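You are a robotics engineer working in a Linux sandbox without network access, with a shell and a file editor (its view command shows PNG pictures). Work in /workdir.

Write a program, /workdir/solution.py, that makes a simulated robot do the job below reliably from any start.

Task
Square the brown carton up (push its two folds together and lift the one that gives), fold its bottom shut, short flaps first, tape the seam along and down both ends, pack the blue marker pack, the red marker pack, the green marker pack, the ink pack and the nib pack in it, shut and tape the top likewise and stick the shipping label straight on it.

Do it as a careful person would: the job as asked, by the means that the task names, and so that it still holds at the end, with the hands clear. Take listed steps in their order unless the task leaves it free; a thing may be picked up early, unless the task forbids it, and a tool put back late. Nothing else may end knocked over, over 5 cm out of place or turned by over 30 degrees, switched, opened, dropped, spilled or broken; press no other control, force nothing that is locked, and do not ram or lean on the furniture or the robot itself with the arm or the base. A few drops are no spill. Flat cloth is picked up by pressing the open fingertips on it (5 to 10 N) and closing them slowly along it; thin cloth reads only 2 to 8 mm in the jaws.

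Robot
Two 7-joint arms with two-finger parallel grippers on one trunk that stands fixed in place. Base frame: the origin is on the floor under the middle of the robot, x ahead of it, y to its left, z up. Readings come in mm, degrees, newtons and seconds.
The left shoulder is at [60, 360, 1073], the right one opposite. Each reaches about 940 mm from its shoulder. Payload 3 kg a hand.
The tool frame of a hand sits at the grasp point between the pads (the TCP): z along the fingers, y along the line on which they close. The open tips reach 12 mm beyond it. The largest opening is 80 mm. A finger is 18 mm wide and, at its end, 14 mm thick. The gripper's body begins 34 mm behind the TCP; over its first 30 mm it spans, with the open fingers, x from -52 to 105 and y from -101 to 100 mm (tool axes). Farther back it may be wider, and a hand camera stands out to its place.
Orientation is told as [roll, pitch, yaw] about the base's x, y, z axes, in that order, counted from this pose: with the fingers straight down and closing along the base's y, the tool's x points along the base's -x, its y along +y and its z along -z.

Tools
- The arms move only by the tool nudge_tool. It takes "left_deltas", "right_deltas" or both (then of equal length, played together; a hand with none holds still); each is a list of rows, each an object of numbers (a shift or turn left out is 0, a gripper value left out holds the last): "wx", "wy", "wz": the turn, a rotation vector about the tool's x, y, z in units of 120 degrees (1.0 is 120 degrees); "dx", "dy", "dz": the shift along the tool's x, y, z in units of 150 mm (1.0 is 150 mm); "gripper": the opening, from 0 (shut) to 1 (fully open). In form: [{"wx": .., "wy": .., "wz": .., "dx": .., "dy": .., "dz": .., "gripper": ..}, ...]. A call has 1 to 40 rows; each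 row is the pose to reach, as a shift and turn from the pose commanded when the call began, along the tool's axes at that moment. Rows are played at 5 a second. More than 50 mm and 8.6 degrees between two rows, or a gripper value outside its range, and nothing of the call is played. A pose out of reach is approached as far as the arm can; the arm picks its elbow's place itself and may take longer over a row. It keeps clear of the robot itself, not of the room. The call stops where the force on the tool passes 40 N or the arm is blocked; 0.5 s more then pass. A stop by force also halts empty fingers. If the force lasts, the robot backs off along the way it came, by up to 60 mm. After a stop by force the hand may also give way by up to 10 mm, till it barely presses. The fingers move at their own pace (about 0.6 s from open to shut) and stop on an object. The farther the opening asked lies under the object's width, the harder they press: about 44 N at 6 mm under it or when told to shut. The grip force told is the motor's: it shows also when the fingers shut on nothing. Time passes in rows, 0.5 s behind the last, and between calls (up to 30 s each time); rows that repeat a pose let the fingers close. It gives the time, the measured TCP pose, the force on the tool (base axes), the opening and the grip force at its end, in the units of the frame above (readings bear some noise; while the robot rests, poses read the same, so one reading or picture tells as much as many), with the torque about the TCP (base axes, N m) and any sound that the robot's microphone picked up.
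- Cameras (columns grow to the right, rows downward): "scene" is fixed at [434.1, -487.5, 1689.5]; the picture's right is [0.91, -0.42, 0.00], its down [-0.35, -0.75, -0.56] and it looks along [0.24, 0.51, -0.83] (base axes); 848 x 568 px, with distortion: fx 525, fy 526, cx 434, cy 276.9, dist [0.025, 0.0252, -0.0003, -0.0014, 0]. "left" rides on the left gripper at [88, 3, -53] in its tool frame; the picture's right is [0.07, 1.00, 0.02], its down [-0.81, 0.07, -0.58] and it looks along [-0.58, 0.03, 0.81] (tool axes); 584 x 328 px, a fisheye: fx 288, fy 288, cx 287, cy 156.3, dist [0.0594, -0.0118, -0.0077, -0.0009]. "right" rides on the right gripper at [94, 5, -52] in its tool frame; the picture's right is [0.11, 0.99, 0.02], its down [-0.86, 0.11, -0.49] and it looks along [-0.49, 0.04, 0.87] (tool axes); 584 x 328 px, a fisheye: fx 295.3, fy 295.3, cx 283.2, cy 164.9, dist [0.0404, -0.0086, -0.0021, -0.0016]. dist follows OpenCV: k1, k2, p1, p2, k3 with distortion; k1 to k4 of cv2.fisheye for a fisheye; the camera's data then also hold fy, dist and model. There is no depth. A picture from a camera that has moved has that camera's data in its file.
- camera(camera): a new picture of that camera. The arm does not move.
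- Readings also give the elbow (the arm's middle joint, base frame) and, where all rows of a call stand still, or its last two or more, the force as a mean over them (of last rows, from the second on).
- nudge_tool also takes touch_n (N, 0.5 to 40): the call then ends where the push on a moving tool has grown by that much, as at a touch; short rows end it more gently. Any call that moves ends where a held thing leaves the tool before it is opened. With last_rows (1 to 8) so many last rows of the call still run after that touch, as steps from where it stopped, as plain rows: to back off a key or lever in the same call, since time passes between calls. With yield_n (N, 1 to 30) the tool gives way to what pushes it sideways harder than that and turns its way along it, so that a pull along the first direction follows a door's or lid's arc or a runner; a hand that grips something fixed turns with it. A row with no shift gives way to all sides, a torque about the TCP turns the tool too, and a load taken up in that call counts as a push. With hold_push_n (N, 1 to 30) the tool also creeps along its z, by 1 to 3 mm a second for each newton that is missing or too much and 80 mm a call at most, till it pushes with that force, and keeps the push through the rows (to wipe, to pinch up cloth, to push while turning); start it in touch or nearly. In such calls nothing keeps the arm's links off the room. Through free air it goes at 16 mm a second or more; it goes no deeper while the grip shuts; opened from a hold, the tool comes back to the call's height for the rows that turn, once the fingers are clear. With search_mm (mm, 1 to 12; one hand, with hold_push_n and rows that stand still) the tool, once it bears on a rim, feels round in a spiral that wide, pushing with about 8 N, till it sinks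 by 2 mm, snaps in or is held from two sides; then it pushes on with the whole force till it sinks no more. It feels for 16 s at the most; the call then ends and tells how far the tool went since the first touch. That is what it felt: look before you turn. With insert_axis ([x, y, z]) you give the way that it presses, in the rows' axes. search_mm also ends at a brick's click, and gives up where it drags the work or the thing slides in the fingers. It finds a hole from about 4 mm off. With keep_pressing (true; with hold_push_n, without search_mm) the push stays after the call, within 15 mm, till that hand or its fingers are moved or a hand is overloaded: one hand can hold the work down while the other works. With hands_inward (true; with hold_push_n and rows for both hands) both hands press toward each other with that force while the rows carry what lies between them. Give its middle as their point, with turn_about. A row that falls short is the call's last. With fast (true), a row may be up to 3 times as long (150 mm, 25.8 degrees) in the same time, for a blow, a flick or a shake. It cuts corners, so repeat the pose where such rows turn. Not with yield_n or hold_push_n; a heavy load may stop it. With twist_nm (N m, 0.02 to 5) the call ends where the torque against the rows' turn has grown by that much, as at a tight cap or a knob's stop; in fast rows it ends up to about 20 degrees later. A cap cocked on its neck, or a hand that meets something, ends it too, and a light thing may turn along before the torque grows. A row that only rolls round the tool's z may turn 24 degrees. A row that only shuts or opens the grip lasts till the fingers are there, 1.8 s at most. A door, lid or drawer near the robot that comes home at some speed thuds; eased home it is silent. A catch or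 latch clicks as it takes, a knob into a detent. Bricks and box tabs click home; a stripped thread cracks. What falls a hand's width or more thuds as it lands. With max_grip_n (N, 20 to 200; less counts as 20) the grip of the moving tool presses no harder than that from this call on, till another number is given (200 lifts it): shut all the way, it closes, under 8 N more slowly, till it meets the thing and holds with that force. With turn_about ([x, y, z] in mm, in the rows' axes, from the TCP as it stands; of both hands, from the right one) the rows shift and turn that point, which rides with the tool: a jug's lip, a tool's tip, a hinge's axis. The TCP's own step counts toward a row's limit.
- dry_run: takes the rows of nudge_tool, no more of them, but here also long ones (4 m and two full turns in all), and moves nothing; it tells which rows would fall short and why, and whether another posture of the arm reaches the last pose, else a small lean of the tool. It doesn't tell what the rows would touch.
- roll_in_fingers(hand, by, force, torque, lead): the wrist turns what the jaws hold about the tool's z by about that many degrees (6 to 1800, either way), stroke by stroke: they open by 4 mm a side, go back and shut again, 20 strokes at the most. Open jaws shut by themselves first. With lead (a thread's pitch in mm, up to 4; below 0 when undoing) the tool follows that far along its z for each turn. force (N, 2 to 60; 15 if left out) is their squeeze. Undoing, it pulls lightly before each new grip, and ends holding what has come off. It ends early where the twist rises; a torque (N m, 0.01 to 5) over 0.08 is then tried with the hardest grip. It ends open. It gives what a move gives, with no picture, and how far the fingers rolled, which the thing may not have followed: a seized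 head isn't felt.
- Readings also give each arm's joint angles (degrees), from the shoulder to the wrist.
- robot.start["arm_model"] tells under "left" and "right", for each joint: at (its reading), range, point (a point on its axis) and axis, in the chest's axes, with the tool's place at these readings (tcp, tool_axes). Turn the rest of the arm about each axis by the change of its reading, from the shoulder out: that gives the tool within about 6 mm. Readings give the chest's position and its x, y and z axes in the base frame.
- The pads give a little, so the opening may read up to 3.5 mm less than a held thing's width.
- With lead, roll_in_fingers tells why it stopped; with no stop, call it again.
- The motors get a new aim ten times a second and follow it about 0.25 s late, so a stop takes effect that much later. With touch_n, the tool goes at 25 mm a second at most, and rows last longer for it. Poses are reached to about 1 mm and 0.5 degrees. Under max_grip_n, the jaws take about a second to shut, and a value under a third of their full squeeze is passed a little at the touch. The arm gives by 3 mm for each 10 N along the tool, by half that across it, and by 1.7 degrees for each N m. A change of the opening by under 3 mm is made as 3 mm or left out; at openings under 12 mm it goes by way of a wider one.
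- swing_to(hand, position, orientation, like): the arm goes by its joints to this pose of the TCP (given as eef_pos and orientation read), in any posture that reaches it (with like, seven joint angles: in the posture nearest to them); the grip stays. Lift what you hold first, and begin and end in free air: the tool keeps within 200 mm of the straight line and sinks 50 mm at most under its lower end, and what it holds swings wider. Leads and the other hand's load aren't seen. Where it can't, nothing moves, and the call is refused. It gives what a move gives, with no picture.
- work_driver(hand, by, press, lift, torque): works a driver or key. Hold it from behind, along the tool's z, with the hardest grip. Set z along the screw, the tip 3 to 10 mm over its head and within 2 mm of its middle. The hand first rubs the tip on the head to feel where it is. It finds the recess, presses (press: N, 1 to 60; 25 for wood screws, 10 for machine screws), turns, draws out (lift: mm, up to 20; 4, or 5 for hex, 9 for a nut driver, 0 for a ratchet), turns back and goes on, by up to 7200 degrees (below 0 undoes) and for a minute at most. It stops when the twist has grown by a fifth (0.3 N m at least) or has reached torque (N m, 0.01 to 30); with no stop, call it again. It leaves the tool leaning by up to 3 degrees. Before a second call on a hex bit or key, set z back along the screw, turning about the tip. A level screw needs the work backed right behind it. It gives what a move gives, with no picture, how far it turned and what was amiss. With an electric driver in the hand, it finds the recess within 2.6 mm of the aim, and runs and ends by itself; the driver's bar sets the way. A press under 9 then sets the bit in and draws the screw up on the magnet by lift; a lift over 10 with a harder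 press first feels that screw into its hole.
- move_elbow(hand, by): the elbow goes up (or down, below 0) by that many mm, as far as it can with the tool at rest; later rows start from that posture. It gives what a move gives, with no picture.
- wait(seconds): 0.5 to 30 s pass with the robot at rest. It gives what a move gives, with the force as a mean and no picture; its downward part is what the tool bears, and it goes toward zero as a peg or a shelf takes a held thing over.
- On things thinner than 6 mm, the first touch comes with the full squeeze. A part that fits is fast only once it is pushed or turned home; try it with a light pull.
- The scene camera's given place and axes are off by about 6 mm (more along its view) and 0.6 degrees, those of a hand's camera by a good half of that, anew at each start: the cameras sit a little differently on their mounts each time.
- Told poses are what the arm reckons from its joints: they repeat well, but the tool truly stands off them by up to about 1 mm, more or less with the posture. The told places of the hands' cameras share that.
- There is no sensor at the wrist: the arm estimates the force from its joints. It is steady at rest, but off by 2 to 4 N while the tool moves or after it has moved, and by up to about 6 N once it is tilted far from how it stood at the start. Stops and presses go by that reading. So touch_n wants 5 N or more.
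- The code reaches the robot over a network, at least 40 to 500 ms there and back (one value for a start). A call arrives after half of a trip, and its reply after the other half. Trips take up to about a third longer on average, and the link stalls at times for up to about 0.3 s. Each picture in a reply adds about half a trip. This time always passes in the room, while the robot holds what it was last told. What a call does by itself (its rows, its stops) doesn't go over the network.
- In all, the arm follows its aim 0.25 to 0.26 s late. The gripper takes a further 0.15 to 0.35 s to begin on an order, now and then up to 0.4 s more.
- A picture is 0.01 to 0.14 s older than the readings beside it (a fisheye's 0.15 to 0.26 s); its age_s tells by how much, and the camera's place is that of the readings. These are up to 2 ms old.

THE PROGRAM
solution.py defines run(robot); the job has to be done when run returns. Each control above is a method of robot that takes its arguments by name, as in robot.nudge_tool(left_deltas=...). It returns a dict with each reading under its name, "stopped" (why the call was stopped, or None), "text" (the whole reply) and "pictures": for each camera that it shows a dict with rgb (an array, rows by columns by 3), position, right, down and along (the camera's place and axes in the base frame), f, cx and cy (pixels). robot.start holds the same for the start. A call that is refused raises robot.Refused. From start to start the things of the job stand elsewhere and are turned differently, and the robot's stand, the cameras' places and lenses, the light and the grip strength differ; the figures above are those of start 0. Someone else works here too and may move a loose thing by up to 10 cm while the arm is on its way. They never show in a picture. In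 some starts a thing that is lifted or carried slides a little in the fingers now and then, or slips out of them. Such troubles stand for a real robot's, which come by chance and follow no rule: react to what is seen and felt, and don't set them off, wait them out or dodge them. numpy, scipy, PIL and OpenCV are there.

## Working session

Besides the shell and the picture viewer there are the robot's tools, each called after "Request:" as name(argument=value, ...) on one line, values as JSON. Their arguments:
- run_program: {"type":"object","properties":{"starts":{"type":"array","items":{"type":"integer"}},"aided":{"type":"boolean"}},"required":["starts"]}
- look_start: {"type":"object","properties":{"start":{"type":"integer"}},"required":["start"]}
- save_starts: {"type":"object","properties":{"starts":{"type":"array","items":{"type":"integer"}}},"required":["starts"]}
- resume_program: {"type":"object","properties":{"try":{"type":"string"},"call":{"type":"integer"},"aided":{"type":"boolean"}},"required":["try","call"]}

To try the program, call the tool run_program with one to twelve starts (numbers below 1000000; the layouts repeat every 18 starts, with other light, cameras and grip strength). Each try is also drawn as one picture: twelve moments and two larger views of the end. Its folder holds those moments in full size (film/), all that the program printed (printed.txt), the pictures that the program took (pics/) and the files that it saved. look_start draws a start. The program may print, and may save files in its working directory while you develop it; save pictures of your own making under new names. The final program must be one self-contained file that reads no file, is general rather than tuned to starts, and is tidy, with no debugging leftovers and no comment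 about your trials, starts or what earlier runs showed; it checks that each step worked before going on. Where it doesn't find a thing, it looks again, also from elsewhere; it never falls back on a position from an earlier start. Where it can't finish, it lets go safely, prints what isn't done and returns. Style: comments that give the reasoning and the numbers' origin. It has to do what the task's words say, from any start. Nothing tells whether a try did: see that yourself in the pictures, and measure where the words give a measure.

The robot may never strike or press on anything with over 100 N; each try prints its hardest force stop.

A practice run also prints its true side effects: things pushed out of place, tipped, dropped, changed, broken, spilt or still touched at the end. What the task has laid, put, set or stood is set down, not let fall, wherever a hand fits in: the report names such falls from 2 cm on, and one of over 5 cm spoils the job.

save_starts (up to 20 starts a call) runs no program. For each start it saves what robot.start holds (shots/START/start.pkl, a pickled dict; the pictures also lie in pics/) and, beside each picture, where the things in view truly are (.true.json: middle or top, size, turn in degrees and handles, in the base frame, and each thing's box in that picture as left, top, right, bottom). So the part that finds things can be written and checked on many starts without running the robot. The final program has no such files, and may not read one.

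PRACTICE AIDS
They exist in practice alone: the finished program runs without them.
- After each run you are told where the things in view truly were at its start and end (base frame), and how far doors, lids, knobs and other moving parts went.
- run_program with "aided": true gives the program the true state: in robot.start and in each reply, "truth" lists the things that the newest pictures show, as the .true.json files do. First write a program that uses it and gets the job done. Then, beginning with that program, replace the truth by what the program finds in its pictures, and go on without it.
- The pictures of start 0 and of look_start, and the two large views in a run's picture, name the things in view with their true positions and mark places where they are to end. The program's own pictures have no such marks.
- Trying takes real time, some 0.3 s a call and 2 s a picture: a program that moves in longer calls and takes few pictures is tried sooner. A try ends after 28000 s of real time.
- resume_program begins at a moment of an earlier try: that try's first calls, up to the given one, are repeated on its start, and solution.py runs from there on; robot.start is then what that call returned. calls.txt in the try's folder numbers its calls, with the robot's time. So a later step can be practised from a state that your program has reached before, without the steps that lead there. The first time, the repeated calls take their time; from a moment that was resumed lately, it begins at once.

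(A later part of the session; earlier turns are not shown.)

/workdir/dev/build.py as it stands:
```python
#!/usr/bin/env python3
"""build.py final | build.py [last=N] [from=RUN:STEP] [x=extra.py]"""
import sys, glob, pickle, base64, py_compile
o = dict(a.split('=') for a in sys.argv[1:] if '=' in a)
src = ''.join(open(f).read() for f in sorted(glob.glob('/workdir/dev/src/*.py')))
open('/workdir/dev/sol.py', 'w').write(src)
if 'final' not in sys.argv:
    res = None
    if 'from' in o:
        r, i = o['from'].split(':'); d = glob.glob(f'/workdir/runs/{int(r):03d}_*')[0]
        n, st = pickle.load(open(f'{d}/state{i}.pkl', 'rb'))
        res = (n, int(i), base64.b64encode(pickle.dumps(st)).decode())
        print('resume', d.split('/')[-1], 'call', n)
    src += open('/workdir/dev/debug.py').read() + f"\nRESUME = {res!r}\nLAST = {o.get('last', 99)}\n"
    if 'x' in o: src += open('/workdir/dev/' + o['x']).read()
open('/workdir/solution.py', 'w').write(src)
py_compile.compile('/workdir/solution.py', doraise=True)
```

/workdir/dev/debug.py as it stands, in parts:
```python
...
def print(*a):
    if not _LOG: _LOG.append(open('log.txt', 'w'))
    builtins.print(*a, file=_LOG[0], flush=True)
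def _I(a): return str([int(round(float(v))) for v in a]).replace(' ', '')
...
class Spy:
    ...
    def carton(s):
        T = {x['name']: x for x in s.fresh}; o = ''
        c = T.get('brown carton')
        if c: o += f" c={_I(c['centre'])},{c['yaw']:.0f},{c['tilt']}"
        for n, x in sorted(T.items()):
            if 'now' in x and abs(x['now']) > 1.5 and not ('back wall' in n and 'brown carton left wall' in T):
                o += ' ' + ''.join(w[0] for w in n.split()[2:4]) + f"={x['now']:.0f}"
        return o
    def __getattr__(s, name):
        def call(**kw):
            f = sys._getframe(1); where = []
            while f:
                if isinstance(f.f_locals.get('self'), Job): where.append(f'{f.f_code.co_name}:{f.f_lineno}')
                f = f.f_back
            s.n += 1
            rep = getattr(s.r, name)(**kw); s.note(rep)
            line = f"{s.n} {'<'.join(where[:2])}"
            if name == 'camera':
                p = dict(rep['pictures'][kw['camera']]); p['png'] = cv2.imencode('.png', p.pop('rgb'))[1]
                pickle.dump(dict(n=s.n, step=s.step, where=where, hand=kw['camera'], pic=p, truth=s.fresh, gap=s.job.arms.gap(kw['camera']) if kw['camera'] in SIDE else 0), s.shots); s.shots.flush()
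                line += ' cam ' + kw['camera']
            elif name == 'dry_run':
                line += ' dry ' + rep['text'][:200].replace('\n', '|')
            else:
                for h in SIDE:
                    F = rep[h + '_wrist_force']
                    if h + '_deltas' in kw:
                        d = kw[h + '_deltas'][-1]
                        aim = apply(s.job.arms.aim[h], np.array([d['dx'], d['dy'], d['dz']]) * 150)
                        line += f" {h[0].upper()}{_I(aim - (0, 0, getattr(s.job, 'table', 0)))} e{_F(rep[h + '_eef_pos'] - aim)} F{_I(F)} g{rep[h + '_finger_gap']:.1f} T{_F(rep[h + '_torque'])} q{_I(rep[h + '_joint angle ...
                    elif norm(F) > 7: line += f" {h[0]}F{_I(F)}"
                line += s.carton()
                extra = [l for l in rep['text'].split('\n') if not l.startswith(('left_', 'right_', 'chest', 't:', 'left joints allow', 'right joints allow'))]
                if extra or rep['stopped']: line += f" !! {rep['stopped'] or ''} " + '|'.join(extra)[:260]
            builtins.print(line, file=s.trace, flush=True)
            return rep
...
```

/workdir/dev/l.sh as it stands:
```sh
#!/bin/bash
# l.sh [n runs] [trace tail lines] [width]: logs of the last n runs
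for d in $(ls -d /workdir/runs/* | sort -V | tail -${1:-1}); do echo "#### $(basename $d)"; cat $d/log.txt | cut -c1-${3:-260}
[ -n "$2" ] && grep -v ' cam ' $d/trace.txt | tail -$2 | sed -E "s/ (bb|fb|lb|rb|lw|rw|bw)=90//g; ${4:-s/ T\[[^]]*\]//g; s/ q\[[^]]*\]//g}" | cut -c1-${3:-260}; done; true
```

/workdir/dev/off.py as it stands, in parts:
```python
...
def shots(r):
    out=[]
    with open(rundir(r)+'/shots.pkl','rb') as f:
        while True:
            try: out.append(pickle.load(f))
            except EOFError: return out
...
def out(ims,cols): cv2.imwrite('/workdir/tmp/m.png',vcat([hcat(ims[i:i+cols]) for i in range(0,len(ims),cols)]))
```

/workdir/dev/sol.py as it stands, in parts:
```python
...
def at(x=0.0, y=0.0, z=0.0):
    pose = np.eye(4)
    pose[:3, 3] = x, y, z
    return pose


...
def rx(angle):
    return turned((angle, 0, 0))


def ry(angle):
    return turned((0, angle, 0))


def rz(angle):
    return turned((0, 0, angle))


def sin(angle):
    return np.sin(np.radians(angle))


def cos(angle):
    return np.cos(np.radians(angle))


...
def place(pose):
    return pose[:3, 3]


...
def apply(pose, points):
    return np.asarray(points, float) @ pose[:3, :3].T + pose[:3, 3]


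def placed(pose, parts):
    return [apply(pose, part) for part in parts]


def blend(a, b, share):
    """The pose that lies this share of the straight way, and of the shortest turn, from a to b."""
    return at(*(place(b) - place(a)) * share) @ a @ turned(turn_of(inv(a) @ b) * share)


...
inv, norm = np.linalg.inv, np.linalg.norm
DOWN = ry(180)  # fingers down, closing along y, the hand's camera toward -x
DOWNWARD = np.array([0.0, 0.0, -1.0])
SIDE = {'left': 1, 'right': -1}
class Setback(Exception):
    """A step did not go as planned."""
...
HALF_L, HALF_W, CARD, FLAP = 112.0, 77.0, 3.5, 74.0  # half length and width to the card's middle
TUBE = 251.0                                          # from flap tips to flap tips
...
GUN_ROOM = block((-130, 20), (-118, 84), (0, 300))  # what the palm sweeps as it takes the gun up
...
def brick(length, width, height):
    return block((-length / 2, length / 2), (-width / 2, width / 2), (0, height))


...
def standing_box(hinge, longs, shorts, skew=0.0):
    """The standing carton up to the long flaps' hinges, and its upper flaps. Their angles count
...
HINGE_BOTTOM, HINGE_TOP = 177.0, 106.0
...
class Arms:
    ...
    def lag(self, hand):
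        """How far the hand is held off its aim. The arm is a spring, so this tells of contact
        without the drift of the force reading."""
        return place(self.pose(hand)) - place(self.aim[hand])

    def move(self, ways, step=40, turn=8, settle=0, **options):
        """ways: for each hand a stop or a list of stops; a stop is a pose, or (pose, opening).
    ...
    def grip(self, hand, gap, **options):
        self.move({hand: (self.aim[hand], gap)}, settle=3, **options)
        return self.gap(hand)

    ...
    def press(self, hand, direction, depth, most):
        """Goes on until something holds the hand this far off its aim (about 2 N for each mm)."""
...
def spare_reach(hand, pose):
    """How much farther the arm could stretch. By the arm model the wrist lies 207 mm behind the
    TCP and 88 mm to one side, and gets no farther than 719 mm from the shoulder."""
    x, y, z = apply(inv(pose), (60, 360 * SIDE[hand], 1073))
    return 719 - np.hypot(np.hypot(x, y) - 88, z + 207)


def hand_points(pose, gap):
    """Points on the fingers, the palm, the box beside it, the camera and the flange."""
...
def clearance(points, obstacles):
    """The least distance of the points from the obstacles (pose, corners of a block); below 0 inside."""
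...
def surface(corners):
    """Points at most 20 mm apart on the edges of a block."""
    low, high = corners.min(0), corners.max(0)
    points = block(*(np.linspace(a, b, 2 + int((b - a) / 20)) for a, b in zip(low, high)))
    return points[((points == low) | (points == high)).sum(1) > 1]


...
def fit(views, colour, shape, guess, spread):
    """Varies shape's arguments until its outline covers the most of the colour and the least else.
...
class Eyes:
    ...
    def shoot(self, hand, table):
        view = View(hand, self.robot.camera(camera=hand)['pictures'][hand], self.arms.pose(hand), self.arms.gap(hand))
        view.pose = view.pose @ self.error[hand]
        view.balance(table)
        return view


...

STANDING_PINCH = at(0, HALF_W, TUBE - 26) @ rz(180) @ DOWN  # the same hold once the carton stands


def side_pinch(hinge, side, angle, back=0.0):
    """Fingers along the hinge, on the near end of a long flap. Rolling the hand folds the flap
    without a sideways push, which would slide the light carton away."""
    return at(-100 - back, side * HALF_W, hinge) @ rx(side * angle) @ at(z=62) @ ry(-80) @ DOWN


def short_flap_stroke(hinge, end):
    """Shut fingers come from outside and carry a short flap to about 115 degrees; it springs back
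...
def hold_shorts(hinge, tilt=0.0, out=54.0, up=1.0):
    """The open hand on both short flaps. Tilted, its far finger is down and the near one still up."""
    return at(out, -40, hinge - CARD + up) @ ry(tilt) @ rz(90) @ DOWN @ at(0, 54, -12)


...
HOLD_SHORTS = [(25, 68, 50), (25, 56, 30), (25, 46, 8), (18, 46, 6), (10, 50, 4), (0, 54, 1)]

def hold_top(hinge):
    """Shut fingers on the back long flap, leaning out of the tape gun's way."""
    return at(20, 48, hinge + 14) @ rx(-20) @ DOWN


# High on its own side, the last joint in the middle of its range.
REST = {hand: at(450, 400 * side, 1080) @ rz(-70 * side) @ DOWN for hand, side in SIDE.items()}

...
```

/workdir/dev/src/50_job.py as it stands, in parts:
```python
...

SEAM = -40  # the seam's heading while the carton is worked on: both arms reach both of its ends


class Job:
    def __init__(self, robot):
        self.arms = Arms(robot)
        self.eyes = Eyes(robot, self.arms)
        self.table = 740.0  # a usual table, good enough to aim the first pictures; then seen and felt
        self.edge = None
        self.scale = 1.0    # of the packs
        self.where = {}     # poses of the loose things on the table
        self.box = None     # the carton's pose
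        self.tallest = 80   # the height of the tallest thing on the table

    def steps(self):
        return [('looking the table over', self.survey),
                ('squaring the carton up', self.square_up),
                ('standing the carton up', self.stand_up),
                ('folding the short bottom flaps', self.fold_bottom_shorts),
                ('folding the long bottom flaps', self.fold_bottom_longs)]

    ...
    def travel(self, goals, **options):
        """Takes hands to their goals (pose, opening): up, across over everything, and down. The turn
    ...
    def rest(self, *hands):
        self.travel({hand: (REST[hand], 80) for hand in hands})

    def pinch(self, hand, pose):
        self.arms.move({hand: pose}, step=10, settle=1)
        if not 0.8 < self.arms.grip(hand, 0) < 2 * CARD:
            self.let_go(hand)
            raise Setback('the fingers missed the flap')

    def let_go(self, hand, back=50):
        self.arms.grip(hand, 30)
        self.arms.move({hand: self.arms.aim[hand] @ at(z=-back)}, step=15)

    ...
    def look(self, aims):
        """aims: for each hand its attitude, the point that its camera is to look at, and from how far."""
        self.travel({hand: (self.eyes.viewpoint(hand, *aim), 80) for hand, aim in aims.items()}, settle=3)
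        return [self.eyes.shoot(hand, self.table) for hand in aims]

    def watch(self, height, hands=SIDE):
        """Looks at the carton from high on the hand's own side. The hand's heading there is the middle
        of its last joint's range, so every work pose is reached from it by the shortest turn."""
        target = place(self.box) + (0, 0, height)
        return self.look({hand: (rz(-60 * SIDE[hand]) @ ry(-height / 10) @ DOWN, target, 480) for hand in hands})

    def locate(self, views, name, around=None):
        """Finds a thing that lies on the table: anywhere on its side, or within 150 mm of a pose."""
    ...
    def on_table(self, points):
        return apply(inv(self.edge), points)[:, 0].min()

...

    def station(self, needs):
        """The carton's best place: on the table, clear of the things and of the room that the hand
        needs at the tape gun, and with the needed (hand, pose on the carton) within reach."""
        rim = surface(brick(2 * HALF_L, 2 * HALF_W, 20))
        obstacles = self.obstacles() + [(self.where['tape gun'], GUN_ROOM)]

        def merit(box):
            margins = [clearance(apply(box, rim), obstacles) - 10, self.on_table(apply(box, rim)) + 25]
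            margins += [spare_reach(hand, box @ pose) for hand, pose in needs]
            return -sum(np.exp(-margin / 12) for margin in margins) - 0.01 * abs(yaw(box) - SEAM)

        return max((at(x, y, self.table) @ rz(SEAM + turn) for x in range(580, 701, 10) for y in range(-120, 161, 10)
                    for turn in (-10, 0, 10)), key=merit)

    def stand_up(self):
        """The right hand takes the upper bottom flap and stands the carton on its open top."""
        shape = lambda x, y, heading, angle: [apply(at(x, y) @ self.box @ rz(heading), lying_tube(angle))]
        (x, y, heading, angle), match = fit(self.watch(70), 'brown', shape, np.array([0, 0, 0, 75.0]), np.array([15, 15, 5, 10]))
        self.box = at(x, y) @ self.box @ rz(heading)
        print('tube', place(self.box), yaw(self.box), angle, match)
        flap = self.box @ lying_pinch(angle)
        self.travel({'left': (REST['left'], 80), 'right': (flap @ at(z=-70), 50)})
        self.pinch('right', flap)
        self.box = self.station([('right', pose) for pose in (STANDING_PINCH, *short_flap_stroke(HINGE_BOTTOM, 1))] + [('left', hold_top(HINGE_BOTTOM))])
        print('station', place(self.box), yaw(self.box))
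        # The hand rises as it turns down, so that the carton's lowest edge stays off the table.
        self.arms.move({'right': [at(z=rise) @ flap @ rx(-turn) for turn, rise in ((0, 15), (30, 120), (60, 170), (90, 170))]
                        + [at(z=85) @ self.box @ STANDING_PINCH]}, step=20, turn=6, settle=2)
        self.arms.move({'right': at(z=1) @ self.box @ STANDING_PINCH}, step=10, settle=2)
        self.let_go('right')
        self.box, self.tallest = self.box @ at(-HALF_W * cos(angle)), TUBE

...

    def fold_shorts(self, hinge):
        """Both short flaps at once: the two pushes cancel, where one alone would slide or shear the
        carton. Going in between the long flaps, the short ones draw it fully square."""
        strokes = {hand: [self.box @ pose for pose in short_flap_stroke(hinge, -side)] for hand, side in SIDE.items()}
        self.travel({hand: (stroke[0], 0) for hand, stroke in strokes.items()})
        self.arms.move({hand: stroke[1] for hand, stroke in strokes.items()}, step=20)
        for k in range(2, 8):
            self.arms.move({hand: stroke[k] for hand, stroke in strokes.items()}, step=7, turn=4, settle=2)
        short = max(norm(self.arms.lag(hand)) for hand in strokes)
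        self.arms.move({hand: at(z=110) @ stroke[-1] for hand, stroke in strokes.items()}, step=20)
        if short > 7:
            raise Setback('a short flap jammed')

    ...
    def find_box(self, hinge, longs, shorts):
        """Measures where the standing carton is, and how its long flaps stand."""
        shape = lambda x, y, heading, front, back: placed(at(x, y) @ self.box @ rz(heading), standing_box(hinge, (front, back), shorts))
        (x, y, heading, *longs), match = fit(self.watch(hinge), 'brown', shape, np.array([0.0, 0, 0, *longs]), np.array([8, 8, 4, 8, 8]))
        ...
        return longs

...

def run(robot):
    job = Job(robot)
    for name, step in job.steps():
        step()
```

```bash
cd /workdir/dev
python3 - <<'E'
p='src/40_poses.py'; s=open(p).read()
s=s.replace("@ at(z=62) @ ry(-80) @ DOWN","@ at(z=62) @ ry(-78) @ rz(180) @ DOWN")
s=s.replace("rz(-70 * side)","rz(-45 * side)")
s=s.replace('''STANDING_PINCH = at(0, HALF_W, TUBE - 26) @ rz(180) @ DOWN  # the same hold once the carton stands
''','''def top_pinch(hinge, angle):
    """The same hold on the back flap of the standing carton."""
    return at(0, HALF_W, hinge) @ rx(angle) @ at(z=FLAP - 26) @ rz(180) @ DOWN
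''')
s=s.replace('''def hold_top(hinge):''','''def straddle(hinge, up):
    """A finger on each long flap at the near end, leaning out of the tape gun's way."""
    return at(-80, 0, hinge + up) @ ry(-25) @ DOWN


def hold_top(hinge):''')
s=s.replace('''# High on its own side''','''# The gun is taken at the front of its handle, near its weight; farther back it swivels in the fingers.
GUN_GRIP = at(-43, -17, 31) @ ry(-8) @ DOWN

# It is then stood up on its nose, which the table bears, so that it hangs straight when it is lifted.
GUN_RISE = [at(145 - back, -50, up) @ ry(tilt) @ at(-145, 50) @ GUN_GRIP
            for tilt, back, up in [(tilt, 2.5 * tilt, tilt / 15) for tilt in range(0, 46, 5)] + [(55, 160, 100)]]


def roller(along, height, lean):
    """The hand that holds the gun nose down with the middle of its roller at this point of the seam."""
    return at(along, 0, height) @ ry(lean + 90) @ rx(90) @ at(-141.5, 50.5, -29) @ GUN_GRIP


# High on its own side''')
open(p,'w').write(s)
p='src/50_job.py'; s=open(p).read()
s=s.replace('''SEAM = -40  # the seam's heading while the carton is worked on: both arms reach both of its ends
''','''# The seam's headings. Across the table, each hand has one end of the carton to itself. For taping
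# it points at the robot, as the right wrist can hold the gun upright only from the side.
ACROSS, ALONG = -90, -15
''')
s=s.replace("""                ('folding the short bottom flaps', self.fold_bottom_shorts),
                ('folding the long bottom flaps', self.fold_bottom_longs)]""","""                ('folding the short bottom flaps', self.fold_shorts),
                ('folding the long bottom flaps', self.fold_longs),
                ('turning the bottom seam to the robot', self.turn_box),
                ('taking the tape gun', self.take_gun),
                ('taping the bottom', self.tape),
                ('putting the tape gun back', self.put_gun)]""")
s=s.replace("""        self.tallest = 80 ""","""        self.hinge = None   # the height of its upper long flaps' hinges, once it stands
        self.tallest = 80 """)
a=s.index("    def station("); b=s.index("    def stand_up")
s=s[:a]+'''    def station(self, heading, needs, keep_free=()):
        """The carton's best place: on the table, clear of the things, and with each needed
        (hand, pose on the carton) within reach. The tightest of these margins counts the most."""
        rim, obstacles = surface(brick(2 * HALF_L, 2 * HALF_W, 20)), self.obstacles()
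        hands = np.vstack([hand_points(pose, 30) for _, pose in needs])

        def merit(box):
            margins = [clearance(apply(box, rim), obstacles + list(keep_free)) - 10, self.on_table(apply(box, rim)) + 5,
                       clearance(apply(box, hands), obstacles)] + [spare_reach(hand, box @ pose) / 2 for hand, pose in needs]
            return -sum(np.exp(-margin / 12) for margin in margins)

        return max((at(x, y, self.table) @ rz(heading) for x in range(590, 701, 10) for y in range(-140, 161, 10)), key=merit)

    def folding_station(self):
        needs = [(hand, short_flap_stroke(self.hinge, -side)[-1]) for hand, side in SIDE.items()]
        return self.station(ACROSS, needs + [('right', top_pinch(self.hinge, 0)), ('left', side_pinch(self.hinge, 1, 70, 50))])

'''+s[b:]
a=s.index("        self.box = self.station([("); b=s.index("        print('station'")
s=s[:a]+"        self.hinge = HINGE_BOTTOM\n        self.box = self.folding_station()\n        standing = self.box @ top_pinch(self.hinge, 0)\n"+s[b:]
s=s.replace("self.box @ STANDING_PINCH","standing")
a=s.index("    def fold_shorts"); b=s.index("def run(robot):")
s=s[:a]+'''    def find_box(self, longs, shorts):
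        """Measures where the standing carton is, and how its long flaps stand."""
        shape = lambda x, y, heading, front, back: placed(at(x, y) @ self.box @ rz(heading), standing_box(self.hinge, (front, back), shorts))
        (x, y, heading, *longs), match = fit(self.watch(self.hinge), 'brown', shape, np.array([0.0, 0, 0, *longs]), np.array([8, 8, 4, 8, 8]))
        self.box = at(x, y) @ self.box @ rz(heading)
        return longs

    def fold_shorts(self):
        """Both short flaps at once: the two pushes cancel, where one alone would slide or shear the
        carton. Going in between the long flaps, the short ones draw it fully square."""
        strokes = {hand: [self.box @ pose for pose in short_flap_stroke(self.hinge, -side)] for hand, side in SIDE.items()}
        self.travel({hand: (stroke[0], 0) for hand, stroke in strokes.items()})
        self.arms.move({hand: stroke[1] for hand, stroke in strokes.items()}, step=20)
        self.arms.move({hand: stroke[2:] for hand, stroke in strokes.items()}, step=7, turn=4, settle=2)
        short = max(norm(self.arms.lag(hand)) for hand in strokes)
        self.arms.move({hand: at(z=110) @ stroke[-1] for hand, stroke in strokes.items()}, step=20)
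        if short > 7:
            raise Setback('a short flap jammed')

    def fold_longs(self):
        """The short flaps have sprung half open and would block the long ones, so the open right
        hand holds both down until the first long flap covers them."""
        front, back = self.find_box((0, 0), (55, 55))
        arms, box, hinge = self.arms, self.box, self.hinge

        def roll(side, start, end):
            arms.move({'left': [box @ side_pinch(hinge, side, angle) for angle in np.linspace(start, end, 2 + int(abs(end - start) / 5))]}, settle=1)

        self.travel({'left': (box @ side_pinch(hinge, 1, back, 50), 36), 'right': (box @ hold_shorts(hinge, 25, 72, 120), 80)})
        self.pinch('left', box @ side_pinch(hinge, 1, back))
        arms.move({'right': [box @ hold_shorts(hinge, *stage) for stage in HOLD_SHORTS]}, step=7, settle=2)
        roll(1, back, 70)
        arms.move({'right': box @ hold_shorts(hinge, up=120)}, step=20)
        self.rest('right')
        roll(1, 70, 40)
        self.let_go('left')
        arms.move({'left': (box @ side_pinch(hinge, -1, front, 50), 36)})
        self.pinch('left', box @ side_pinch(hinge, -1, front))
        roll(-1, front, 70)
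        roll(-1, 70, 40)
        self.let_go('left')

    def turn_box(self):
        """The right hand takes the back flap and slides the carton round for taping."""
        _, back = self.find_box((33, 33), (85, 85))
        hold = top_pinch(self.hinge, back)
        needs = [('right', roller(HALF_L + 40, self.hinge - 55, 10)), ('left', hold_top(self.hinge))]
        goal = self.station(ALONG, needs, [(self.where['tape gun'], GUN_ROOM)])
        print('station', place(goal))
        self.travel({'left': (REST['left'], 80), 'right': (self.box @ hold @ at(z=-55), 36)})
        self.pinch('right', self.box @ hold)
        self.arms.move({'right': [at(z=2) @ blend(self.box, goal, share) @ hold for share in np.linspace(0, 1, 16)] + [goal @ hold]}, step=10, settle=1)
        self.let_go('right')
        self.box = goal

    # -- taping

    def take_gun(self):
        self.find_box((33, 33), (85, 85))
        gun = self.where['tape gun']
        self.travel({'left': (REST['left'], 80), 'right': (gun @ at(-40, 0, 150) @ GUN_GRIP, 80)}, settle=3)
        gun = self.where['tape gun'] = self.locate([self.eyes.shoot('right', self.table)], 'tape gun', gun)
        self.arms.move({'right': (gun @ at(z=50) @ GUN_GRIP, 56)})
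        self.arms.move({'right': gun @ GUN_GRIP}, step=10, settle=1)
        if not 18 < self.arms.grip('right', 0) < 27:
            raise Setback('the fingers missed the tape gun')
        self.arms.move({'right': [gun @ pose for pose in GUN_RISE]}, step=30, settle=1)

    def tape(self):
        arms, box, hinge = self.arms, self.box, self.hinge
        beside = box @ at(0, -230) @ roller(0, 150, 0)
        arms.move({'right': [beside, box @ at(0, -170) @ roller(HALF_L + 40, 130, 10), box @ roller(HALF_L + 40, 130, 10)]}, step=30, turn=7)
        self.travel({'left': (box @ straddle(hinge, 95), 80)})
        arms.move({'left': box @ straddle(hinge, 62)}, step=12)
        arms.move({'left': [(box @ straddle(hinge, up), gap) for up, gap in ((58, 50), (43, 34), (28, 30), (12, 30))]}, step=5, settle=2)
        wall, top = HALF_L + CARD / 2 + 12, hinge + CARD / 2 + 12
        arms.move({'right': box @ roller(wall + 8, hinge - 58, 10)}, step=15, settle=2)
        for over in (0, 3, 6, 9):
            arms.move({'right': box @ roller(wall - over, hinge - 58, 10)}, step=3, settle=3)
        for z in range(-48, 3, 10):
            arms.move({'right': box @ roller(wall - 9, hinge + z, 10)}, step=4, settle=1)
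        arms.move({'right': [box @ roller(wall - 12 + 3 * cos(a), hinge + 2 + 8 * sin(a), 10) for a in (30, 60, 90)]}, step=4, settle=1)
        for u in range(100, 19, -16):
            arms.move({'right': box @ roller(u, top - 4, u / 10)}, step=5, settle=1)
        arms.move({'left': [(box @ straddle(hinge, 80), 80), (box @ at(-60, 140) @ straddle(hinge, 100), 0)]}, step=20)
        for u in range(0, -106, -21):
            arms.move({'right': box @ roller(u, top - 4, u / 5)}, step=5, settle=1)
        arms.move({'right': box @ roller(-110, top - 1, -60)}, turn=5, settle=1)
        arms.move({'left': [box @ at(0, 100, 80) @ hold_top(hinge), box @ at(0, 0, 15) @ hold_top(hinge)]})
        arms.press('left', DOWNWARD, 7, 25)
        arms.move({'right': [box @ roller(12 - wall - (10 - a / 15) * sin(a), hinge + 2 + 10 * cos(a), -60) for a in (30, 60, 90)]}, step=4, settle=1)
        for z in range(-10, -61, -10):
            arms.move({'right': box @ roller(8 - wall, hinge + z, -60)}, step=4, settle=1)
        for lean in (-50, -46, -42, -39):
            arms.move({'right': box @ roller(8 - wall, hinge - 60, lean)}, turn=3, settle=2)
        arms.move({'right': box @ roller(-40 - wall, hinge - 55, -42)}, step=6)
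        print(arms.heard)
        self.rest('left')
        arms.move({'right': [box @ at(0, -200) @ roller(-20 - wall, 150, -30), beside]}, step=30, turn=7)

    def put_gun(self):
        gun = self.where['tape gun']
        self.arms.move({'right': gun @ GUN_RISE[-1]}, step=30, turn=7)
        self.arms.move({'right': [gun @ pose for pose in GUN_RISE[::-1]]}, step=15, settle=2)
        self.arms.grip('right', 56)
        self.arms.move({'right': gun @ at(z=100) @ GUN_GRIP})


'''+s[b:]
open(p,'w').write(s)
p='debug.py'; s=open(p).read()
s=s.replace("""                line += s.carton()
""","""                line += s.carton() if 'tap' not in s.step else s.carton()[:22]
                g = [x for x in s.fresh if x['name'] == 'red tape gun']
                if g and 18 < rep['right_finger_gap'] < 32 and 'tap' in s.step:
                    ro, pi, he = rep['right_orientation']; G = inv(at(*rep['right_eef_pos']) @ rz(he) @ ry(pi) @ rx(ro) @ DOWN @ inv(GUN_GRIP))
                    line += ' G' + _I(apply(G, g[0]['centre']) - (0, 0, 29)) + _I(apply(G, g[0]['handles'][0]) - (-94, -17, 29))
""")
open(p,'w').write(s)
E
python3 build.py from=50:2; python3 -c "
from sol import *
print((ry(90)@rx(90)).round(2))"
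```

```text
resume 050_start42 call 53
[[ 0.  1.  0.  0.]
 [ 0.  0. -1.  0.]
 [-1.  0.  0.  0.]
 [ 0.  0.  0.  1.]]
```

Request:
resume_program(try="050_start42", call=53, aided=true)

```text
start 42: the program ran to its end; ended at 369 s after 104 calls; force stops 0; side effects: none; picture: runs/053_start42/film.png
truly, at the start (base frame, mm): brown carton middle [697.0, 68.0, 746.0], turned -93.0 degrees; marker pack middle [612.0, 304.0, 755.0], turned -94.0 degrees; brown carton inside top [652.0, 70.0, 822.0], turned -93.0 degrees; marker pack middle [799.0, 295.0, 755.0], turned -76.0 degrees; marker pack middle [705.0, 258.0, 755.0], turned -105.0 degrees; ink pack middle [911.0, 237.0, 764.0], turned -113.0 degrees; nib pack middle [862.0, 393.0, 764.0], turned -84.0 degrees; shipping label middle [869.0, -442.0, 819.0], turned -85.0 degrees; brown carton right bottom flap middle [603.0, -113.0, 748.0], turned to -0.0 degrees (shut 90.0, open 0.0); brown carton back bottom flap middle [601.0, -78.0, 755.0], turned to 0.0 degrees (shut 90.0, open 0.0); brown carton right wall middle [688.0, -117.0, 748.0], turned to 2.0 degrees (shut 90.0, open 0.0); brown carton back wall middle [690.0, -82.0, 755.0], turned to 178.0 degrees (shut 90.0, open 0.0); red tape gun middle [691.0, -283.0, 773.0], turned -8.0 degrees; brown carton right top flap middle [773.0, -121.0, 748.0], turned to -0.0 degrees (shut 90.0, open 0.0); brown carton back top flap middle [779.0, -86.0, 755.0], turned to 0.0 degrees (shut 90.0, open 0.0); brown carton front bottom flap middle [608.0, 72.0, 746.0], turned to 0.0 degrees (shut 90.0, open 0.0)
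truly, at the end (base frame, mm): brown carton middle [725.0, -125.0, 870.0], turned 2.0 degrees; marker pack middle [612.0, 304.0, 755.0], turned -94.0 degrees; brown carton inside top [722.0, -48.0, 915.0], turned 2.0 degrees; marker pack middle [799.0, 295.0, 755.0], turned -76.0 degrees; marker pack middle [705.0, 258.0, 755.0], turned -105.0 degrees; ink pack middle [911.0, 237.0, 764.0], turned -113.0 degrees; nib pack middle [862.0, 393.0, 764.0], turned -84.0 degrees; shipping label middle [869.0, -442.0, 819.0], turned -85.0 degrees; red tape gun middle [687.0, -289.0, 773.0], turned -10.0 degrees; brown carton front top flap middle [725.0, -125.0, 782.0], turned to 0.6 degrees (shut 90.0, open 0.0); brown carton front bottom flap middle [724.0, -87.0, 921.0], turned to 90.2 degrees (shut 90.0, open 0.0); brown carton left wall middle [610.0, -52.0, 870.0], turned to 90.1 degrees (shut 90.0, open 0.0); brown carton left bottom flap middle [649.0, -51.0, 917.0], turned to 90.0 degrees (shut 90.0, open 0.0); brown carton left top flap middle [610.0, -52.0, 785.0], turned to 0.0 degrees (shut 90.0, open 0.0); brown carton right bottom flap middle [796.0, -46.0, 917.0], turned to 90.0 degrees (shut 90.0, open 0.0); brown carton back bottom flap middle [721.0, -9.0, 921.0], turned to 90.3 degrees (shut 90.0, open 0.0)
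truly, parts that move: brown carton right bottom flap turns from 90 (shut) to 0 (open) degrees: -0 at the start, -0 to 107 on the way, 90 at the end; brown carton back bottom flap turns from 90 (shut) to 0 (open) degrees: 0 at the start, -2.4 to 90.3 on the way, 90.3 at the end; brown carton right wall turns from 90 (shut) to 0 (open) degrees: 2 at the start, 2 to 90.1 on the way, 90.1 at the end; brown carton back wall turns from 90 (shut) to 0 (open) degrees: 178 at the start, 89.9 to 178 on the way, 89.9 at the end; brown carton right top flap turns from 90 (shut) to 0 (open) degrees: -0 at the start, -0 to -0 on the way, 0 at the end; brown carton back top flap turns from 90 (shut) to 0 (open) degrees: 0 at the start, -3.6 to 1.8 on the way, -0.9 at the end; brown carton front bottom flap turns from 90 (shut) to 0 (open) degrees: 0 at the start, -1.1 to 90.3 on the way, 90.2 at the end; brown carton left wall turns from 90 (shut) to 0 (open) degrees: 81.9 at the start, 81.1 to 90.1 on the way, 90.1 at the end
```

```bash
cd /workdir/dev && ./l.sh 1 56 200 's/ q\[[^]]*\]//g; s/:[0-9]+//g'
```

```text
#### 053_start42
== 2 standing the carton up call=53 t=112 real=0 c=[642,-66,746],-89,0 lw=82 rw=82
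tube [641.1 -65.7 744.6] 1.0395657558629883 80.60804120082337 0.9295281222934003
station [640.  -40.  744.6] -90.0
== 3 folding the short bottom flaps call=63 t=140 real=26 c=[565,-14,870],-90,90 lw=81 rw=81
== 4 folding the long bottom flaps call=67 t=153 real=35 c=[565,-28,870],-90,90 lb=56 lw=89 rb=55 rw=89
  box: [643,-30,-89] moved [2.1,2.9,0.5] [-1,2]   c=[565,-28,870],-90,90 lb=56 lw=89 rb=55 rw=89
== 5 turning the bottom seam to the robot call=87 t=206 real=87 c=[565,-25,870],-89,90 bb=30 fb=33 lb=85 lw=90 rb=85
  box: [643,-25,-89] moved [-4.6,-0.3,0.1] [34,32]   c=[565,-25,870],-89,90 bb=30 fb=33 lb=85 lw=90 rb=85 rw=90
station [670.  -50.  744.6]
== 6 taking the tape gun call=96 t=230 real=107 c=[650,-119,870],-15,90 bb=32 fb=33 lb=85 lw=90 rb=85 rw=90
  box: [670,-45,-16] moved [-1.2,4.6,-0.7] [34,33] err [-0.4,-0.4,-0.7]  c=[650,-119,870],-15,90 bb=32 fb=33 lb=85 lw=90 rb=85
  tape gun: [688,-283,-9] err [-3.5,-0.5,0.6,-0.8]
== 7 taping the bottom call=105 t=251 real=122 c=[650,-119,870],-15,90 bb=32 fb=33 lb=85 lw=90 rb=85 rw=90
heard: ripheard: ripheard: ripheard: ripheard: rip, snap, rip, ripheard: ripheard: ripheard: ripheard: ripheard: ripheard: ripheard: snap
== 8 putting the tape gun back call=153 t=356 real=256 c=[725,-125,870],2,90 bb=90 fb=90 lb=90 lw=90 rb=90 rw=90
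== end call=157 t=369 real=268 c=[725,-125,870],2,90 bb=90 fb=90 lb=90 lw=90 rb=90
102 take_gun R[642,-294,81] e[-0.9,0.2,0.2] F[-1,1,1] g56.1 T[-0.1,-0.1,-0.0] c=[650,-119,870],-15,
103 take_gun R[642,-294,31] e[-0.5,0.2,0.2] F[0,2,1] g56.1 T[-0.2,0.1,0.0] c=[650,-119,870],-15,
104 take_gun R[642,-294,31] e[-0.7,0.3,0.3] F[0,2,2] g21.9 T[-0.1,0.2,-0.1] c=[650,-119,870],-15, G[4,0,-1][5,-1,-1]
105 take_gun R[589,-285,272] e[0.2,0.1,0.2] F[-1,-1,-6] g21.9 T[0.0,0.3,0.3] c=[650,-119,870],-15, G[4,0,-1][5,0,-1]
106 tape R[878,-106,306] e[0.6,-0.9,0.8] F[-1,0,-6] g21.9 T[0.2,0.2,0.5] c=[650,-119,870],-15, G[4,0,0][5,0,-1]
107 travel<tape L[593,-24,272] e[-0.8,0.5,-0.6] F[-2,-1,1] g80.1 T[0.1,-0.2,0.3] rF[-3,1,-7] c=[650,-119,870],-15, G[4,1,0][4,0,-2]
108 tape L[593,-24,239] e[-0.3,-0.0,1.6] F[-1,0,5] g80.1 T[-0.1,0.0,0.2] rF[-3,0,-7] c=[649,-119,870],-16, G[4,1,0][5,0,-1]
109 tape L[593,-24,189] e[0.2,-0.6,4.2] F[2,-1,11] g28.8 T[0.0,0.2,0.3] rF[-3,0,-7] c=[649,-119,870],-16, G[4,1,0][5,0,-2]
110 tape lF[2,-1,11] R[861,-101,295] e[0.4,-0.6,0.6] F[-1,1,-8] g21.9 T[0.5,-0.0,0.3] c=[649,-119,870],-16, G[4,0,0][4,0,-2]
111 tape lF[2,-1,10] R[853,-99,295] e[-0.4,0.5,0.5] F[-1,2,-7] g21.9 T[0.3,0.2,0.5] c=[649,-119,870],-16, G[5,1,0][5,1,-2]
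112 tape lF[2,-1,11] R[850,-98,295] e[0.9,0.4,0.3] F[2,1,-7] g21.9 T[0.2,-0.2,0.5] c=[649,-119,870],-16, G[5,1,0][4,0,-2]
113 tape lF[0,0,11] R[847,-97,295] e[1.0,-0.2,0.5] F[3,2,-6] g21.9 T[0.1,-0.4,0.5] c=[649,-119,871],-16, G[4,1,0][4,0,-2]
114 tape lF[0,0,11] R[844,-96,295] e[0.6,-0.6,0.8] F[5,1,-7] g22.2 T[0.1,-0.6,0.6] c=[648,-119,870],-16, G[4,1,0][5,0,-1]
115 tape lF[-1,0,11] R[844,-96,305] e[1.1,-0.8,0.4] F[3,2,-8] g22.2 T[0.1,-0.6,0.2] c=[648,-119,870],-16, G[4,1,0][4,0,-1]
116 tape lF[-1,0,11] R[844,-96,315] e[1.1,-0.7,-0.5] F[3,1,-7] g22.2 T[0.1,-0.6,0.4] c=[648,-119,870],-16, G[4,2,0][5,0,-2] !!  heard: rip
117 tape lF[0,0,11] R[844,-96,325] e[1.0,-0.7,-0.0] F[3,1,-7] g22.2 T[0.1,-0.5,0.4] c=[648,-119,870],-16, G[4,1,0][5,0,-2] !!  heard: rip
118 tape lF[-1,0,11] R[844,-96,335] e[0.6,-0.3,0.6] F[3,1,-6] g22.2 T[0.1,-0.6,0.4] c=[648,-119,870],-16, G[4,1,0][5,-1,-2]
119 tape lF[-1,0,11] R[844,-96,345] e[0.9,-0.8,0.4] F[2,1,-7] g22.2 T[0.2,-0.6,0.3] c=[648,-119,870],-16, G[5,1,0][6,-1,-1]
120 tape lF[-1,0,11] R[844,-96,355] e[0.8,-0.9,0.3] F[2,0,-6] g22.2 T[0.2,-0.6,0.3] c=[648,-119,870],-16, G[5,1,0][5,-1,-1] !!  heard: rip
121 tape lF[0,0,10] R[842,-96,363] e[0.3,-0.1,1.8] F[2,0,-3] g22.2 T[0.5,-0.1,0.4] c=[648,-119,870],-16, G[4,1,0][5,0,-2] !!  heard: rip
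122 tape lF[-1,0,11] R[828,-92,363] e[2.6,-2.5,5.8] F[7,-1,3] g22.5 T[0.3,-0.9,0.3] c=[648,-119,870],-16, G[4,3,0][5,-1,-1]
123 tape lF[-1,0,11] R[808,-86,364] e[2.1,-2.2,8.2] F[6,-3,6] g24.0 T[0.1,-0.8,0.4] c=[648,-119,870],-16, G[1,6,0][5,-5,-2]
124 tape lF[-1,0,11] R[788,-80,366] e[2.8,-2.3,7.9] F[7,-2,5] g25.8 T[0.2,-1.1,0.5] c=[648,-119,870],-16, G[-1,9,-1][4,-10,-2]
125 tape lF[-1,0,11] R[768,-75,367] e[2.6,-2.2,6.3] F[6,-1,4] g27.6 T[0.2,-1.3,0.3] c=[648,-119,870],-16, G[-4,13,-1][5,-13,-2]
126 tape lF[-2,0,10] R[747,-69,369] e[1.9,-1.4,4.1] F[7,1,0] g30.0 T[0.3,-1.4,0.3] c=[647,-119,870],-16, G[-5,16,-1][7,-17,-2]
127 tape lF[-2,0,10] R[727,-63,370] e[0.6,0.6,7.5] F[2,1,9] g30.6 T[0.4,-0.6,0.6] c=[647,-119,870],-16, G[-6,16,0][7,-17,-1]
128 tape L[573,127,277] e[-1.0,-0.5,-0.3] F[0,-2,0] g0.0 T[0.1,-0.1,0.2] rF[1,1,8] c=[647,-119,870],-16, G[-6,16,-1][7,-18,-1]
129 tape R[702,-56,371] e[0.4,0.1,4.0] F[-1,1,3] g22.2 T[0.4,0.2,0.3] c=[647,-119,870],-16, G[2,0,-1][2,1,-1] !!  heard: rip, snap, rip, rip
130 tape R[668,-47,373] e[0.3,0.3,4.1] F[-1,1,6] g22.2 T[0.5,0.4,0.4] c=[647,-119,870],-16, G[2,0,-1][2,1,-1] !!  heard: rip
131 tape R[635,-37,374] e[0.7,-0.3,4.3] F[1,0,5] g21.9 T[0.4,0.0,0.5] c=[647,-119,870],-16, G[1,0,-1][2,0,-1] !!  heard: rip
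132 tape R[602,-28,374] e[0.3,0.3,4.4] F[0,-2,6] g21.9 T[0.2,-0.0,0.5] c=[647,-119,870],-16, G[1,1,-1][2,1,-1] !!  heard: rip
133 tape R[568,-19,373] e[0.3,0.1,4.0] F[-1,1,2] g21.9 T[0.6,-0.2,0.3] c=[647,-119,870],-16, G[2,1,-1][2,1,-1] !!  heard: rip
134 tape R[535,-9,371] e[0.3,0.2,3.9] F[0,1,2] g21.9 T[0.4,-0.3,0.4] c=[647,-119,870],-16, G[1,0,-1][2,0,-2] !!  heard: rip
135 tape R[426,21,311] e[0.0,-0.6,1.1] F[0,0,-5] g21.9 T[0.5,0.2,0.4] c=[647,-119,870],-16, G[2,0,-1][2,0,-2] !!  heard: rip
136 tape L[702,-4,206] e[-0.0,0.5,-0.3] F[0,-1,2] g0.0 T[0.1,-0.0,-0.2] c=[647,-119,870],-16, G[2,0,-1][2,0,-2]
137 tape L[702,-4,199] e[-0.1,-0.1,-0.6] F[-2,-2,2] g0.0 T[0.1,-0.1,0.1] c=[647,-119,870],-16, G[1,0,-1][2,0,-2]
138 tape L[702,-4,191] e[-0.0,0.0,2.3] F[-3,-1,6] g0.0 T[0.2,-0.1,0.1] c=[647,-119,870],-16, G[2,0,-1][2,1,-2]
139 tape L[702,-4,186] e[0.1,-0.1,6.4] F[-5,0,13] g0.0 T[0.3,-0.0,0.1] c=[648,-119,870],-16, G[1,1,-1][2,1,-2]
140 tape lF[-1,-2,12] R[418,23,300] e[-2.7,1.4,4.1] F[-8,2,3] g21.9 T[0.3,0.1,0.4] c=[649,-119,870],-16, G[2,0,-1][3,0,-1]
141 tape lF[6,-3,9] R[418,23,288] e[-5.7,4.2,8.5] F[-19,4,13] g22.2 T[0.4,-0.6,0.3] c=[651,-118,870],-16, G[1,1,-1][1,-1,-2]
142 tape lF[8,-2,9] R[418,23,278] e[-5.2,3.8,7.6] F[-16,5,12] g23.4 T[0.1,-0.7,0.4] c=[661,-121,870],-14, G[-1,5,0][1,-4,-2]
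143 tape lF[7,-2,8] R[418,23,268] e[-5.0,3.9,6.4] F[-17,4,10] g24.9 T[0.0,-0.8,0.3] c=[670,-123,870],-12, G[-4,7,0][0,-8,-3]
144 tape lF[7,-2,8] R[418,23,258] e[-5.2,4.1,5.9] F[-16,4,9] g26.4 T[0.1,-0.8,0.3] c=[677,-124,870],-10, G[-6,9,1][1,-11,-4]
145 tape lF[7,-2,8] R[418,23,248] e[-4.4,3.3,5.6] F[-15,5,9] g27.6 T[-0.0,-1.0,0.4] c=[683,-125,870],-8,9 G[-8,11,1][1,-14,-4]
146 tape lF[8,-1,7] R[418,23,238] e[-4.8,3.8,5.2] F[-13,4,8] g29.1 T[0.1,-1.2,0.5] c=[687,-126,870],-7,9 G[-11,12,1][0,-17,-4]
147 tape lF[8,-1,8] R[441,17,261] e[-4.6,2.6,5.7] F[-16,4,10] g30.0 T[-0.2,-0.9,-0.0] c=[708,-127,870],-2,9 G[-12,13,2][1,-20,-6]
148 tape lF[9,0,8] R[451,14,269] e[-4.6,3.4,7.3] F[-18,3,15] g30.0 T[-0.5,-1.4,-0.2] c=[714,-126,870],-1,9 G[-12,13,3][1,-19,-7]
149 tape lF[8,-1,8] R[461,11,277] e[-5.2,3.3,9.2] F[-21,3,21] g30.0 T[-0.8,-1.6,-0.4] c=[720,-126,870],1,90 G[-12,13,3][1,-19,-7]
150 tape lF[8,0,8] R[469,9,281] e[-4.7,3.7,10.2] F[-21,2,26] g30.0 T[-1.1,-1.9,-0.6] c=[727,-126,870],2,90 G[-12,13,3][1,-20,-7]
151 tape lF[4,2,9] R[415,24,282] e[-0.5,0.1,0.8] F[-2,2,-7] g21.9 T[0.7,0.4,0.3] c=[726,-125,870],2,90 G[-2,0,4][-1,1,-6] !!  heard: snap
152 travel<rest L[450,400,335] e[-0.1,-0.0,-0.2] F[1,-1,1] g79.5 T[0.1,0.2,0.1] rF[-2,3,-6] c=[725,-125,870],2,90 G[-1,1,3][-1,1,-6]
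153 tape R[639,-278,334] e[0.7,-0.2,0.1] F[-2,2,-5] g21.9 T[0.4,0.2,0.3] c=[725,-125,870],2,90 G[-2,0,4][-1,0,-6]
154 put_gun R[589,-285,272] e[-0.0,-0.8,-0.1] F[-1,0,-7] g21.9 T[0.0,0.3,0.5] c=[725,-125,870],2,90 G[-2,0,3][-1,0,-6]
155 put_gun R[642,-294,31] e[-0.1,0.6,-0.1] F[0,0,-3] g21.9 T[0.1,0.4,0.1] c=[725,-125,870],2,90 G[-1,0,3][-1,-1,-6]
156 put_gun R[642,-294,31] e[0.6,-0.1,0.2] F[0,0,1] g56.1 T[0.0,0.1,0.0] c=[725,-125,870],2,90
157 put_gun R[642,-294,131] e[0.6,-0.5,0.8] F[0,-1,0] g56.1 T[0.1,0.1,0.1] c=[725,-125,870],2,90
```

```bash
cd /workdir/dev && cat > x.py <<'E'

def extra(job):
    job.tallest = 180
    B = at(722, -48, job.table) @ rz(2)
    job.look({'right': (rz(40) @ ry(-25) @ DOWN, apply(B, (-100, 0, 150)), 260)})
    job.look({'right': (rz(90) @ ry(25) @ DOWN, apply(B, (0, 0, 177)), 230)})
    job.look({'right': (rz(130) @ ry(-20) @ DOWN, apply(B, (112, 0, 150)), 250)})
E
python3 build.py from=53:9 x=x.py
```

```text
resume 053_start42 call 157
```

Request:
resume_program(try="053_start42", call=157, aided=true)

```text
start 42: the program ran to its end; ended at 380 s after 5 calls; force stops 0; side effects: none; picture: runs/054_start42/film.png
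truly, at the start (base frame, mm): brown carton middle [697.0, 68.0, 746.0], turned -93.0 degrees; marker pack middle [612.0, 304.0, 755.0], turned -94.0 degrees; brown carton inside top [652.0, 70.0, 822.0], turned -93.0 degrees; marker pack middle [799.0, 295.0, 755.0], turned -76.0 degrees; marker pack middle [705.0, 258.0, 755.0], turned -105.0 degrees; ink pack middle [911.0, 237.0, 764.0], turned -113.0 degrees; nib pack middle [862.0, 393.0, 764.0], turned -84.0 degrees; shipping label middle [869.0, -442.0, 819.0], turned -85.0 degrees; brown carton right bottom flap middle [603.0, -113.0, 748.0], turned to -0.0 degrees (shut 90.0, open 0.0); brown carton back bottom flap middle [601.0, -78.0, 755.0], turned to 0.0 degrees (shut 90.0, open 0.0); brown carton right wall middle [688.0, -117.0, 748.0], turned to 2.0 degrees (shut 90.0, open 0.0); brown carton back wall middle [690.0, -82.0, 755.0], turned to 178.0 degrees (shut 90.0, open 0.0); red tape gun middle [691.0, -283.0, 773.0], turned -8.0 degrees; brown carton right top flap middle [773.0, -121.0, 748.0], turned to -0.0 degrees (shut 90.0, open 0.0); brown carton back top flap middle [779.0, -86.0, 755.0], turned to 0.0 degrees (shut 90.0, open 0.0); brown carton front bottom flap middle [608.0, 72.0, 746.0], turned to 0.0 degrees (shut 90.0, open 0.0)
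truly, at the end (base frame, mm): brown carton middle [725.0, -125.0, 870.0], turned 2.0 degrees; marker pack middle [612.0, 304.0, 755.0], turned -94.0 degrees; brown carton inside top [722.0, -48.0, 915.0], turned 2.0 degrees; marker pack middle [799.0, 295.0, 755.0], turned -76.0 degrees; marker pack middle [705.0, 258.0, 755.0], turned -105.0 degrees; ink pack middle [911.0, 237.0, 764.0], turned -113.0 degrees; nib pack middle [862.0, 393.0, 764.0], turned -84.0 degrees; shipping label middle [869.0, -442.0, 819.0], turned -85.0 degrees; brown carton back bottom flap middle [721.0, -9.0, 921.0], turned to 90.3 degrees (shut 90.0, open 0.0); brown carton front bottom flap middle [724.0, -87.0, 921.0], turned to 90.2 degrees (shut 90.0, open 0.0); brown carton right bottom flap middle [796.0, -46.0, 917.0], turned to 90.0 degrees (shut 90.0, open 0.0); brown carton left bottom flap middle [649.0, -51.0, 917.0], turned to 90.0 degrees (shut 90.0, open 0.0); brown carton back wall middle [719.0, 29.0, 870.0], turned to 89.9 degrees (shut 90.0, open 0.0); brown carton right wall middle [834.0, -44.0, 870.0], turned to 90.1 degrees (shut 90.0, open 0.0); brown carton left wall middle [610.0, -52.0, 870.0], turned to 90.1 degrees (shut 90.0, open 0.0); brown carton back top flap middle [719.0, 29.0, 782.0], turned to -0.9 degrees (shut 90.0, open 0.0)
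truly, parts that move: brown carton right bottom flap turns from 90 (shut) to 0 (open) degrees: -0 at the start, -0 to 107 on the way, 90 at the end; brown carton back bottom flap turns from 90 (shut) to 0 (open) degrees: 0 at the start, -2.4 to 90.3 on the way, 90.3 at the end; brown carton right wall turns from 90 (shut) to 0 (open) degrees: 2 at the start, 2 to 90.1 on the way, 90.1 at the end; brown carton back wall turns from 90 (shut) to 0 (open) degrees: 178 at the start, 89.9 to 178 on the way, 89.9 at the end; brown carton right top flap turns from 90 (shut) to 0 (open) degrees: -0 at the start, -0 to -0 on the way, 0 at the end; brown carton back top flap turns from 90 (shut) to 0 (open) degrees: 0 at the start, -0.9 to 1.5 on the way, -0.9 at the end; brown carton front bottom flap turns from 90 (shut) to 0 (open) degrees: 0 at the start, -1.1 to 90.3 on the way, 90.2 at the end; brown carton left wall turns from 90 (shut) to 0 (open) degrees: 81.9 at the start, 81.1 to 90.1 on the way, 90.1 at the end
```

```bash
cd /workdir/dev && ./l.sh; cat > pics.py <<'E'
"""pics.py run first last cols scale"""
from off import *
r,a,b,c,s=sys.argv[1:6]
S=shots(r)[int(a):(int(b) or None)]
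ims=[]
for x in S:
    im=cv2.imdecode(x['pic']['png'],1)[::-1,::-1,::-1]; im=cv2.resize(im,None,fx=float(s),fy=float(s),interpolation=cv2.INTER_CUBIC)
    cv2.putText(im,f"{x['n']} {x['hand']}",(4,14),0,.5,(0,255,255)); ims.append(im)
out(ims,int(c))
E
python3 pics.py 54 0 0 3 .9
```

```text
#### 054_start42
== end call=157 t=369 real=0 c=[725,-125,870],2,90 bb=90 fb=90 lb=90 lw=90 rb=90
FAILED 162 Setback('the arm stopped (out of reach)') 
```

View /workdir/tmp/m.png

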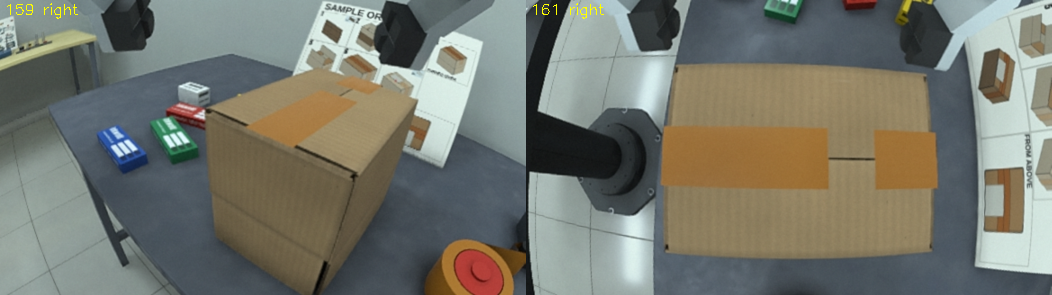

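```bash
cd /workdir/dev
python3 - <<'E'
p='src/50_job.py'; s=open(p).read()
a=s.index("        arms.move({'right': box @ roller(wall + 8, hinge - 58, 10)}"); b=s.index("        print(arms.heard)")
s=s[:a]+'''
        def roll(stops, **options):
            arms.move({'right': [box @ roller(*stop) for stop in stops]}, **{'step': 4, 'turn': 4, 'settle': 1, **options})

        arms.heard = ''
        roll([(wall + 8, hinge - 56, 5)], step=15)
        roll([(wall - 11, hinge - 56, 5)])
        roll([(wall - 11, hinge - 8, 5)])
        roll([(wall, hinge - 4, 5), (wall, top, 5), (wall - 10, top + 8, 3), (100, top + 8, 0)])
        arms.press('right', DOWNWARD, 3.7, 20)
        low = place(arms.aim['right'] - box @ roller(100, top - 5, 0))[2]
        print('low', low)
        box = at(z=low) @ box
        roll([(20, top - 5, -5)])
        arms.move({'left': [(self.box @ straddle(hinge, 80), 80), (self.box @ at(-60, 140) @ straddle(hinge, 100), 0)]}, step=20)
        roll([(-102, top - 5, -15)])
        roll([(-106, top + 4, -15), (-wall, top + 4, -40), (-wall - 4, top - 4, -60), (-wall - 4, hinge - 7, -60)], step=12)
        arms.move({'left': [self.box @ at(0, 100, 80) @ hold_top(hinge), self.box @ at(0, 0, 5) @ hold_top(hinge)]})
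        arms.press('left', DOWNWARD, 8, 25)
        roll([(7 - wall, hinge - 7, -60)])
        roll([(7 - wall, hinge - 59, -60)])
        for lean in (-48, -44, -41, -38, -35):
            roll([(7 - wall, hinge - 59, lean)], turn=3, settle=2)
            if arms.heard.endswith('snap'):
                break
        roll([(-40 - wall, hinge - 55, lean)], step=8)
        box = self.box
'''+s[b:]
open(p,'w').write(s)
E
python3 build.py from=53:7
```

```text
resume 053_start42 call 105
```

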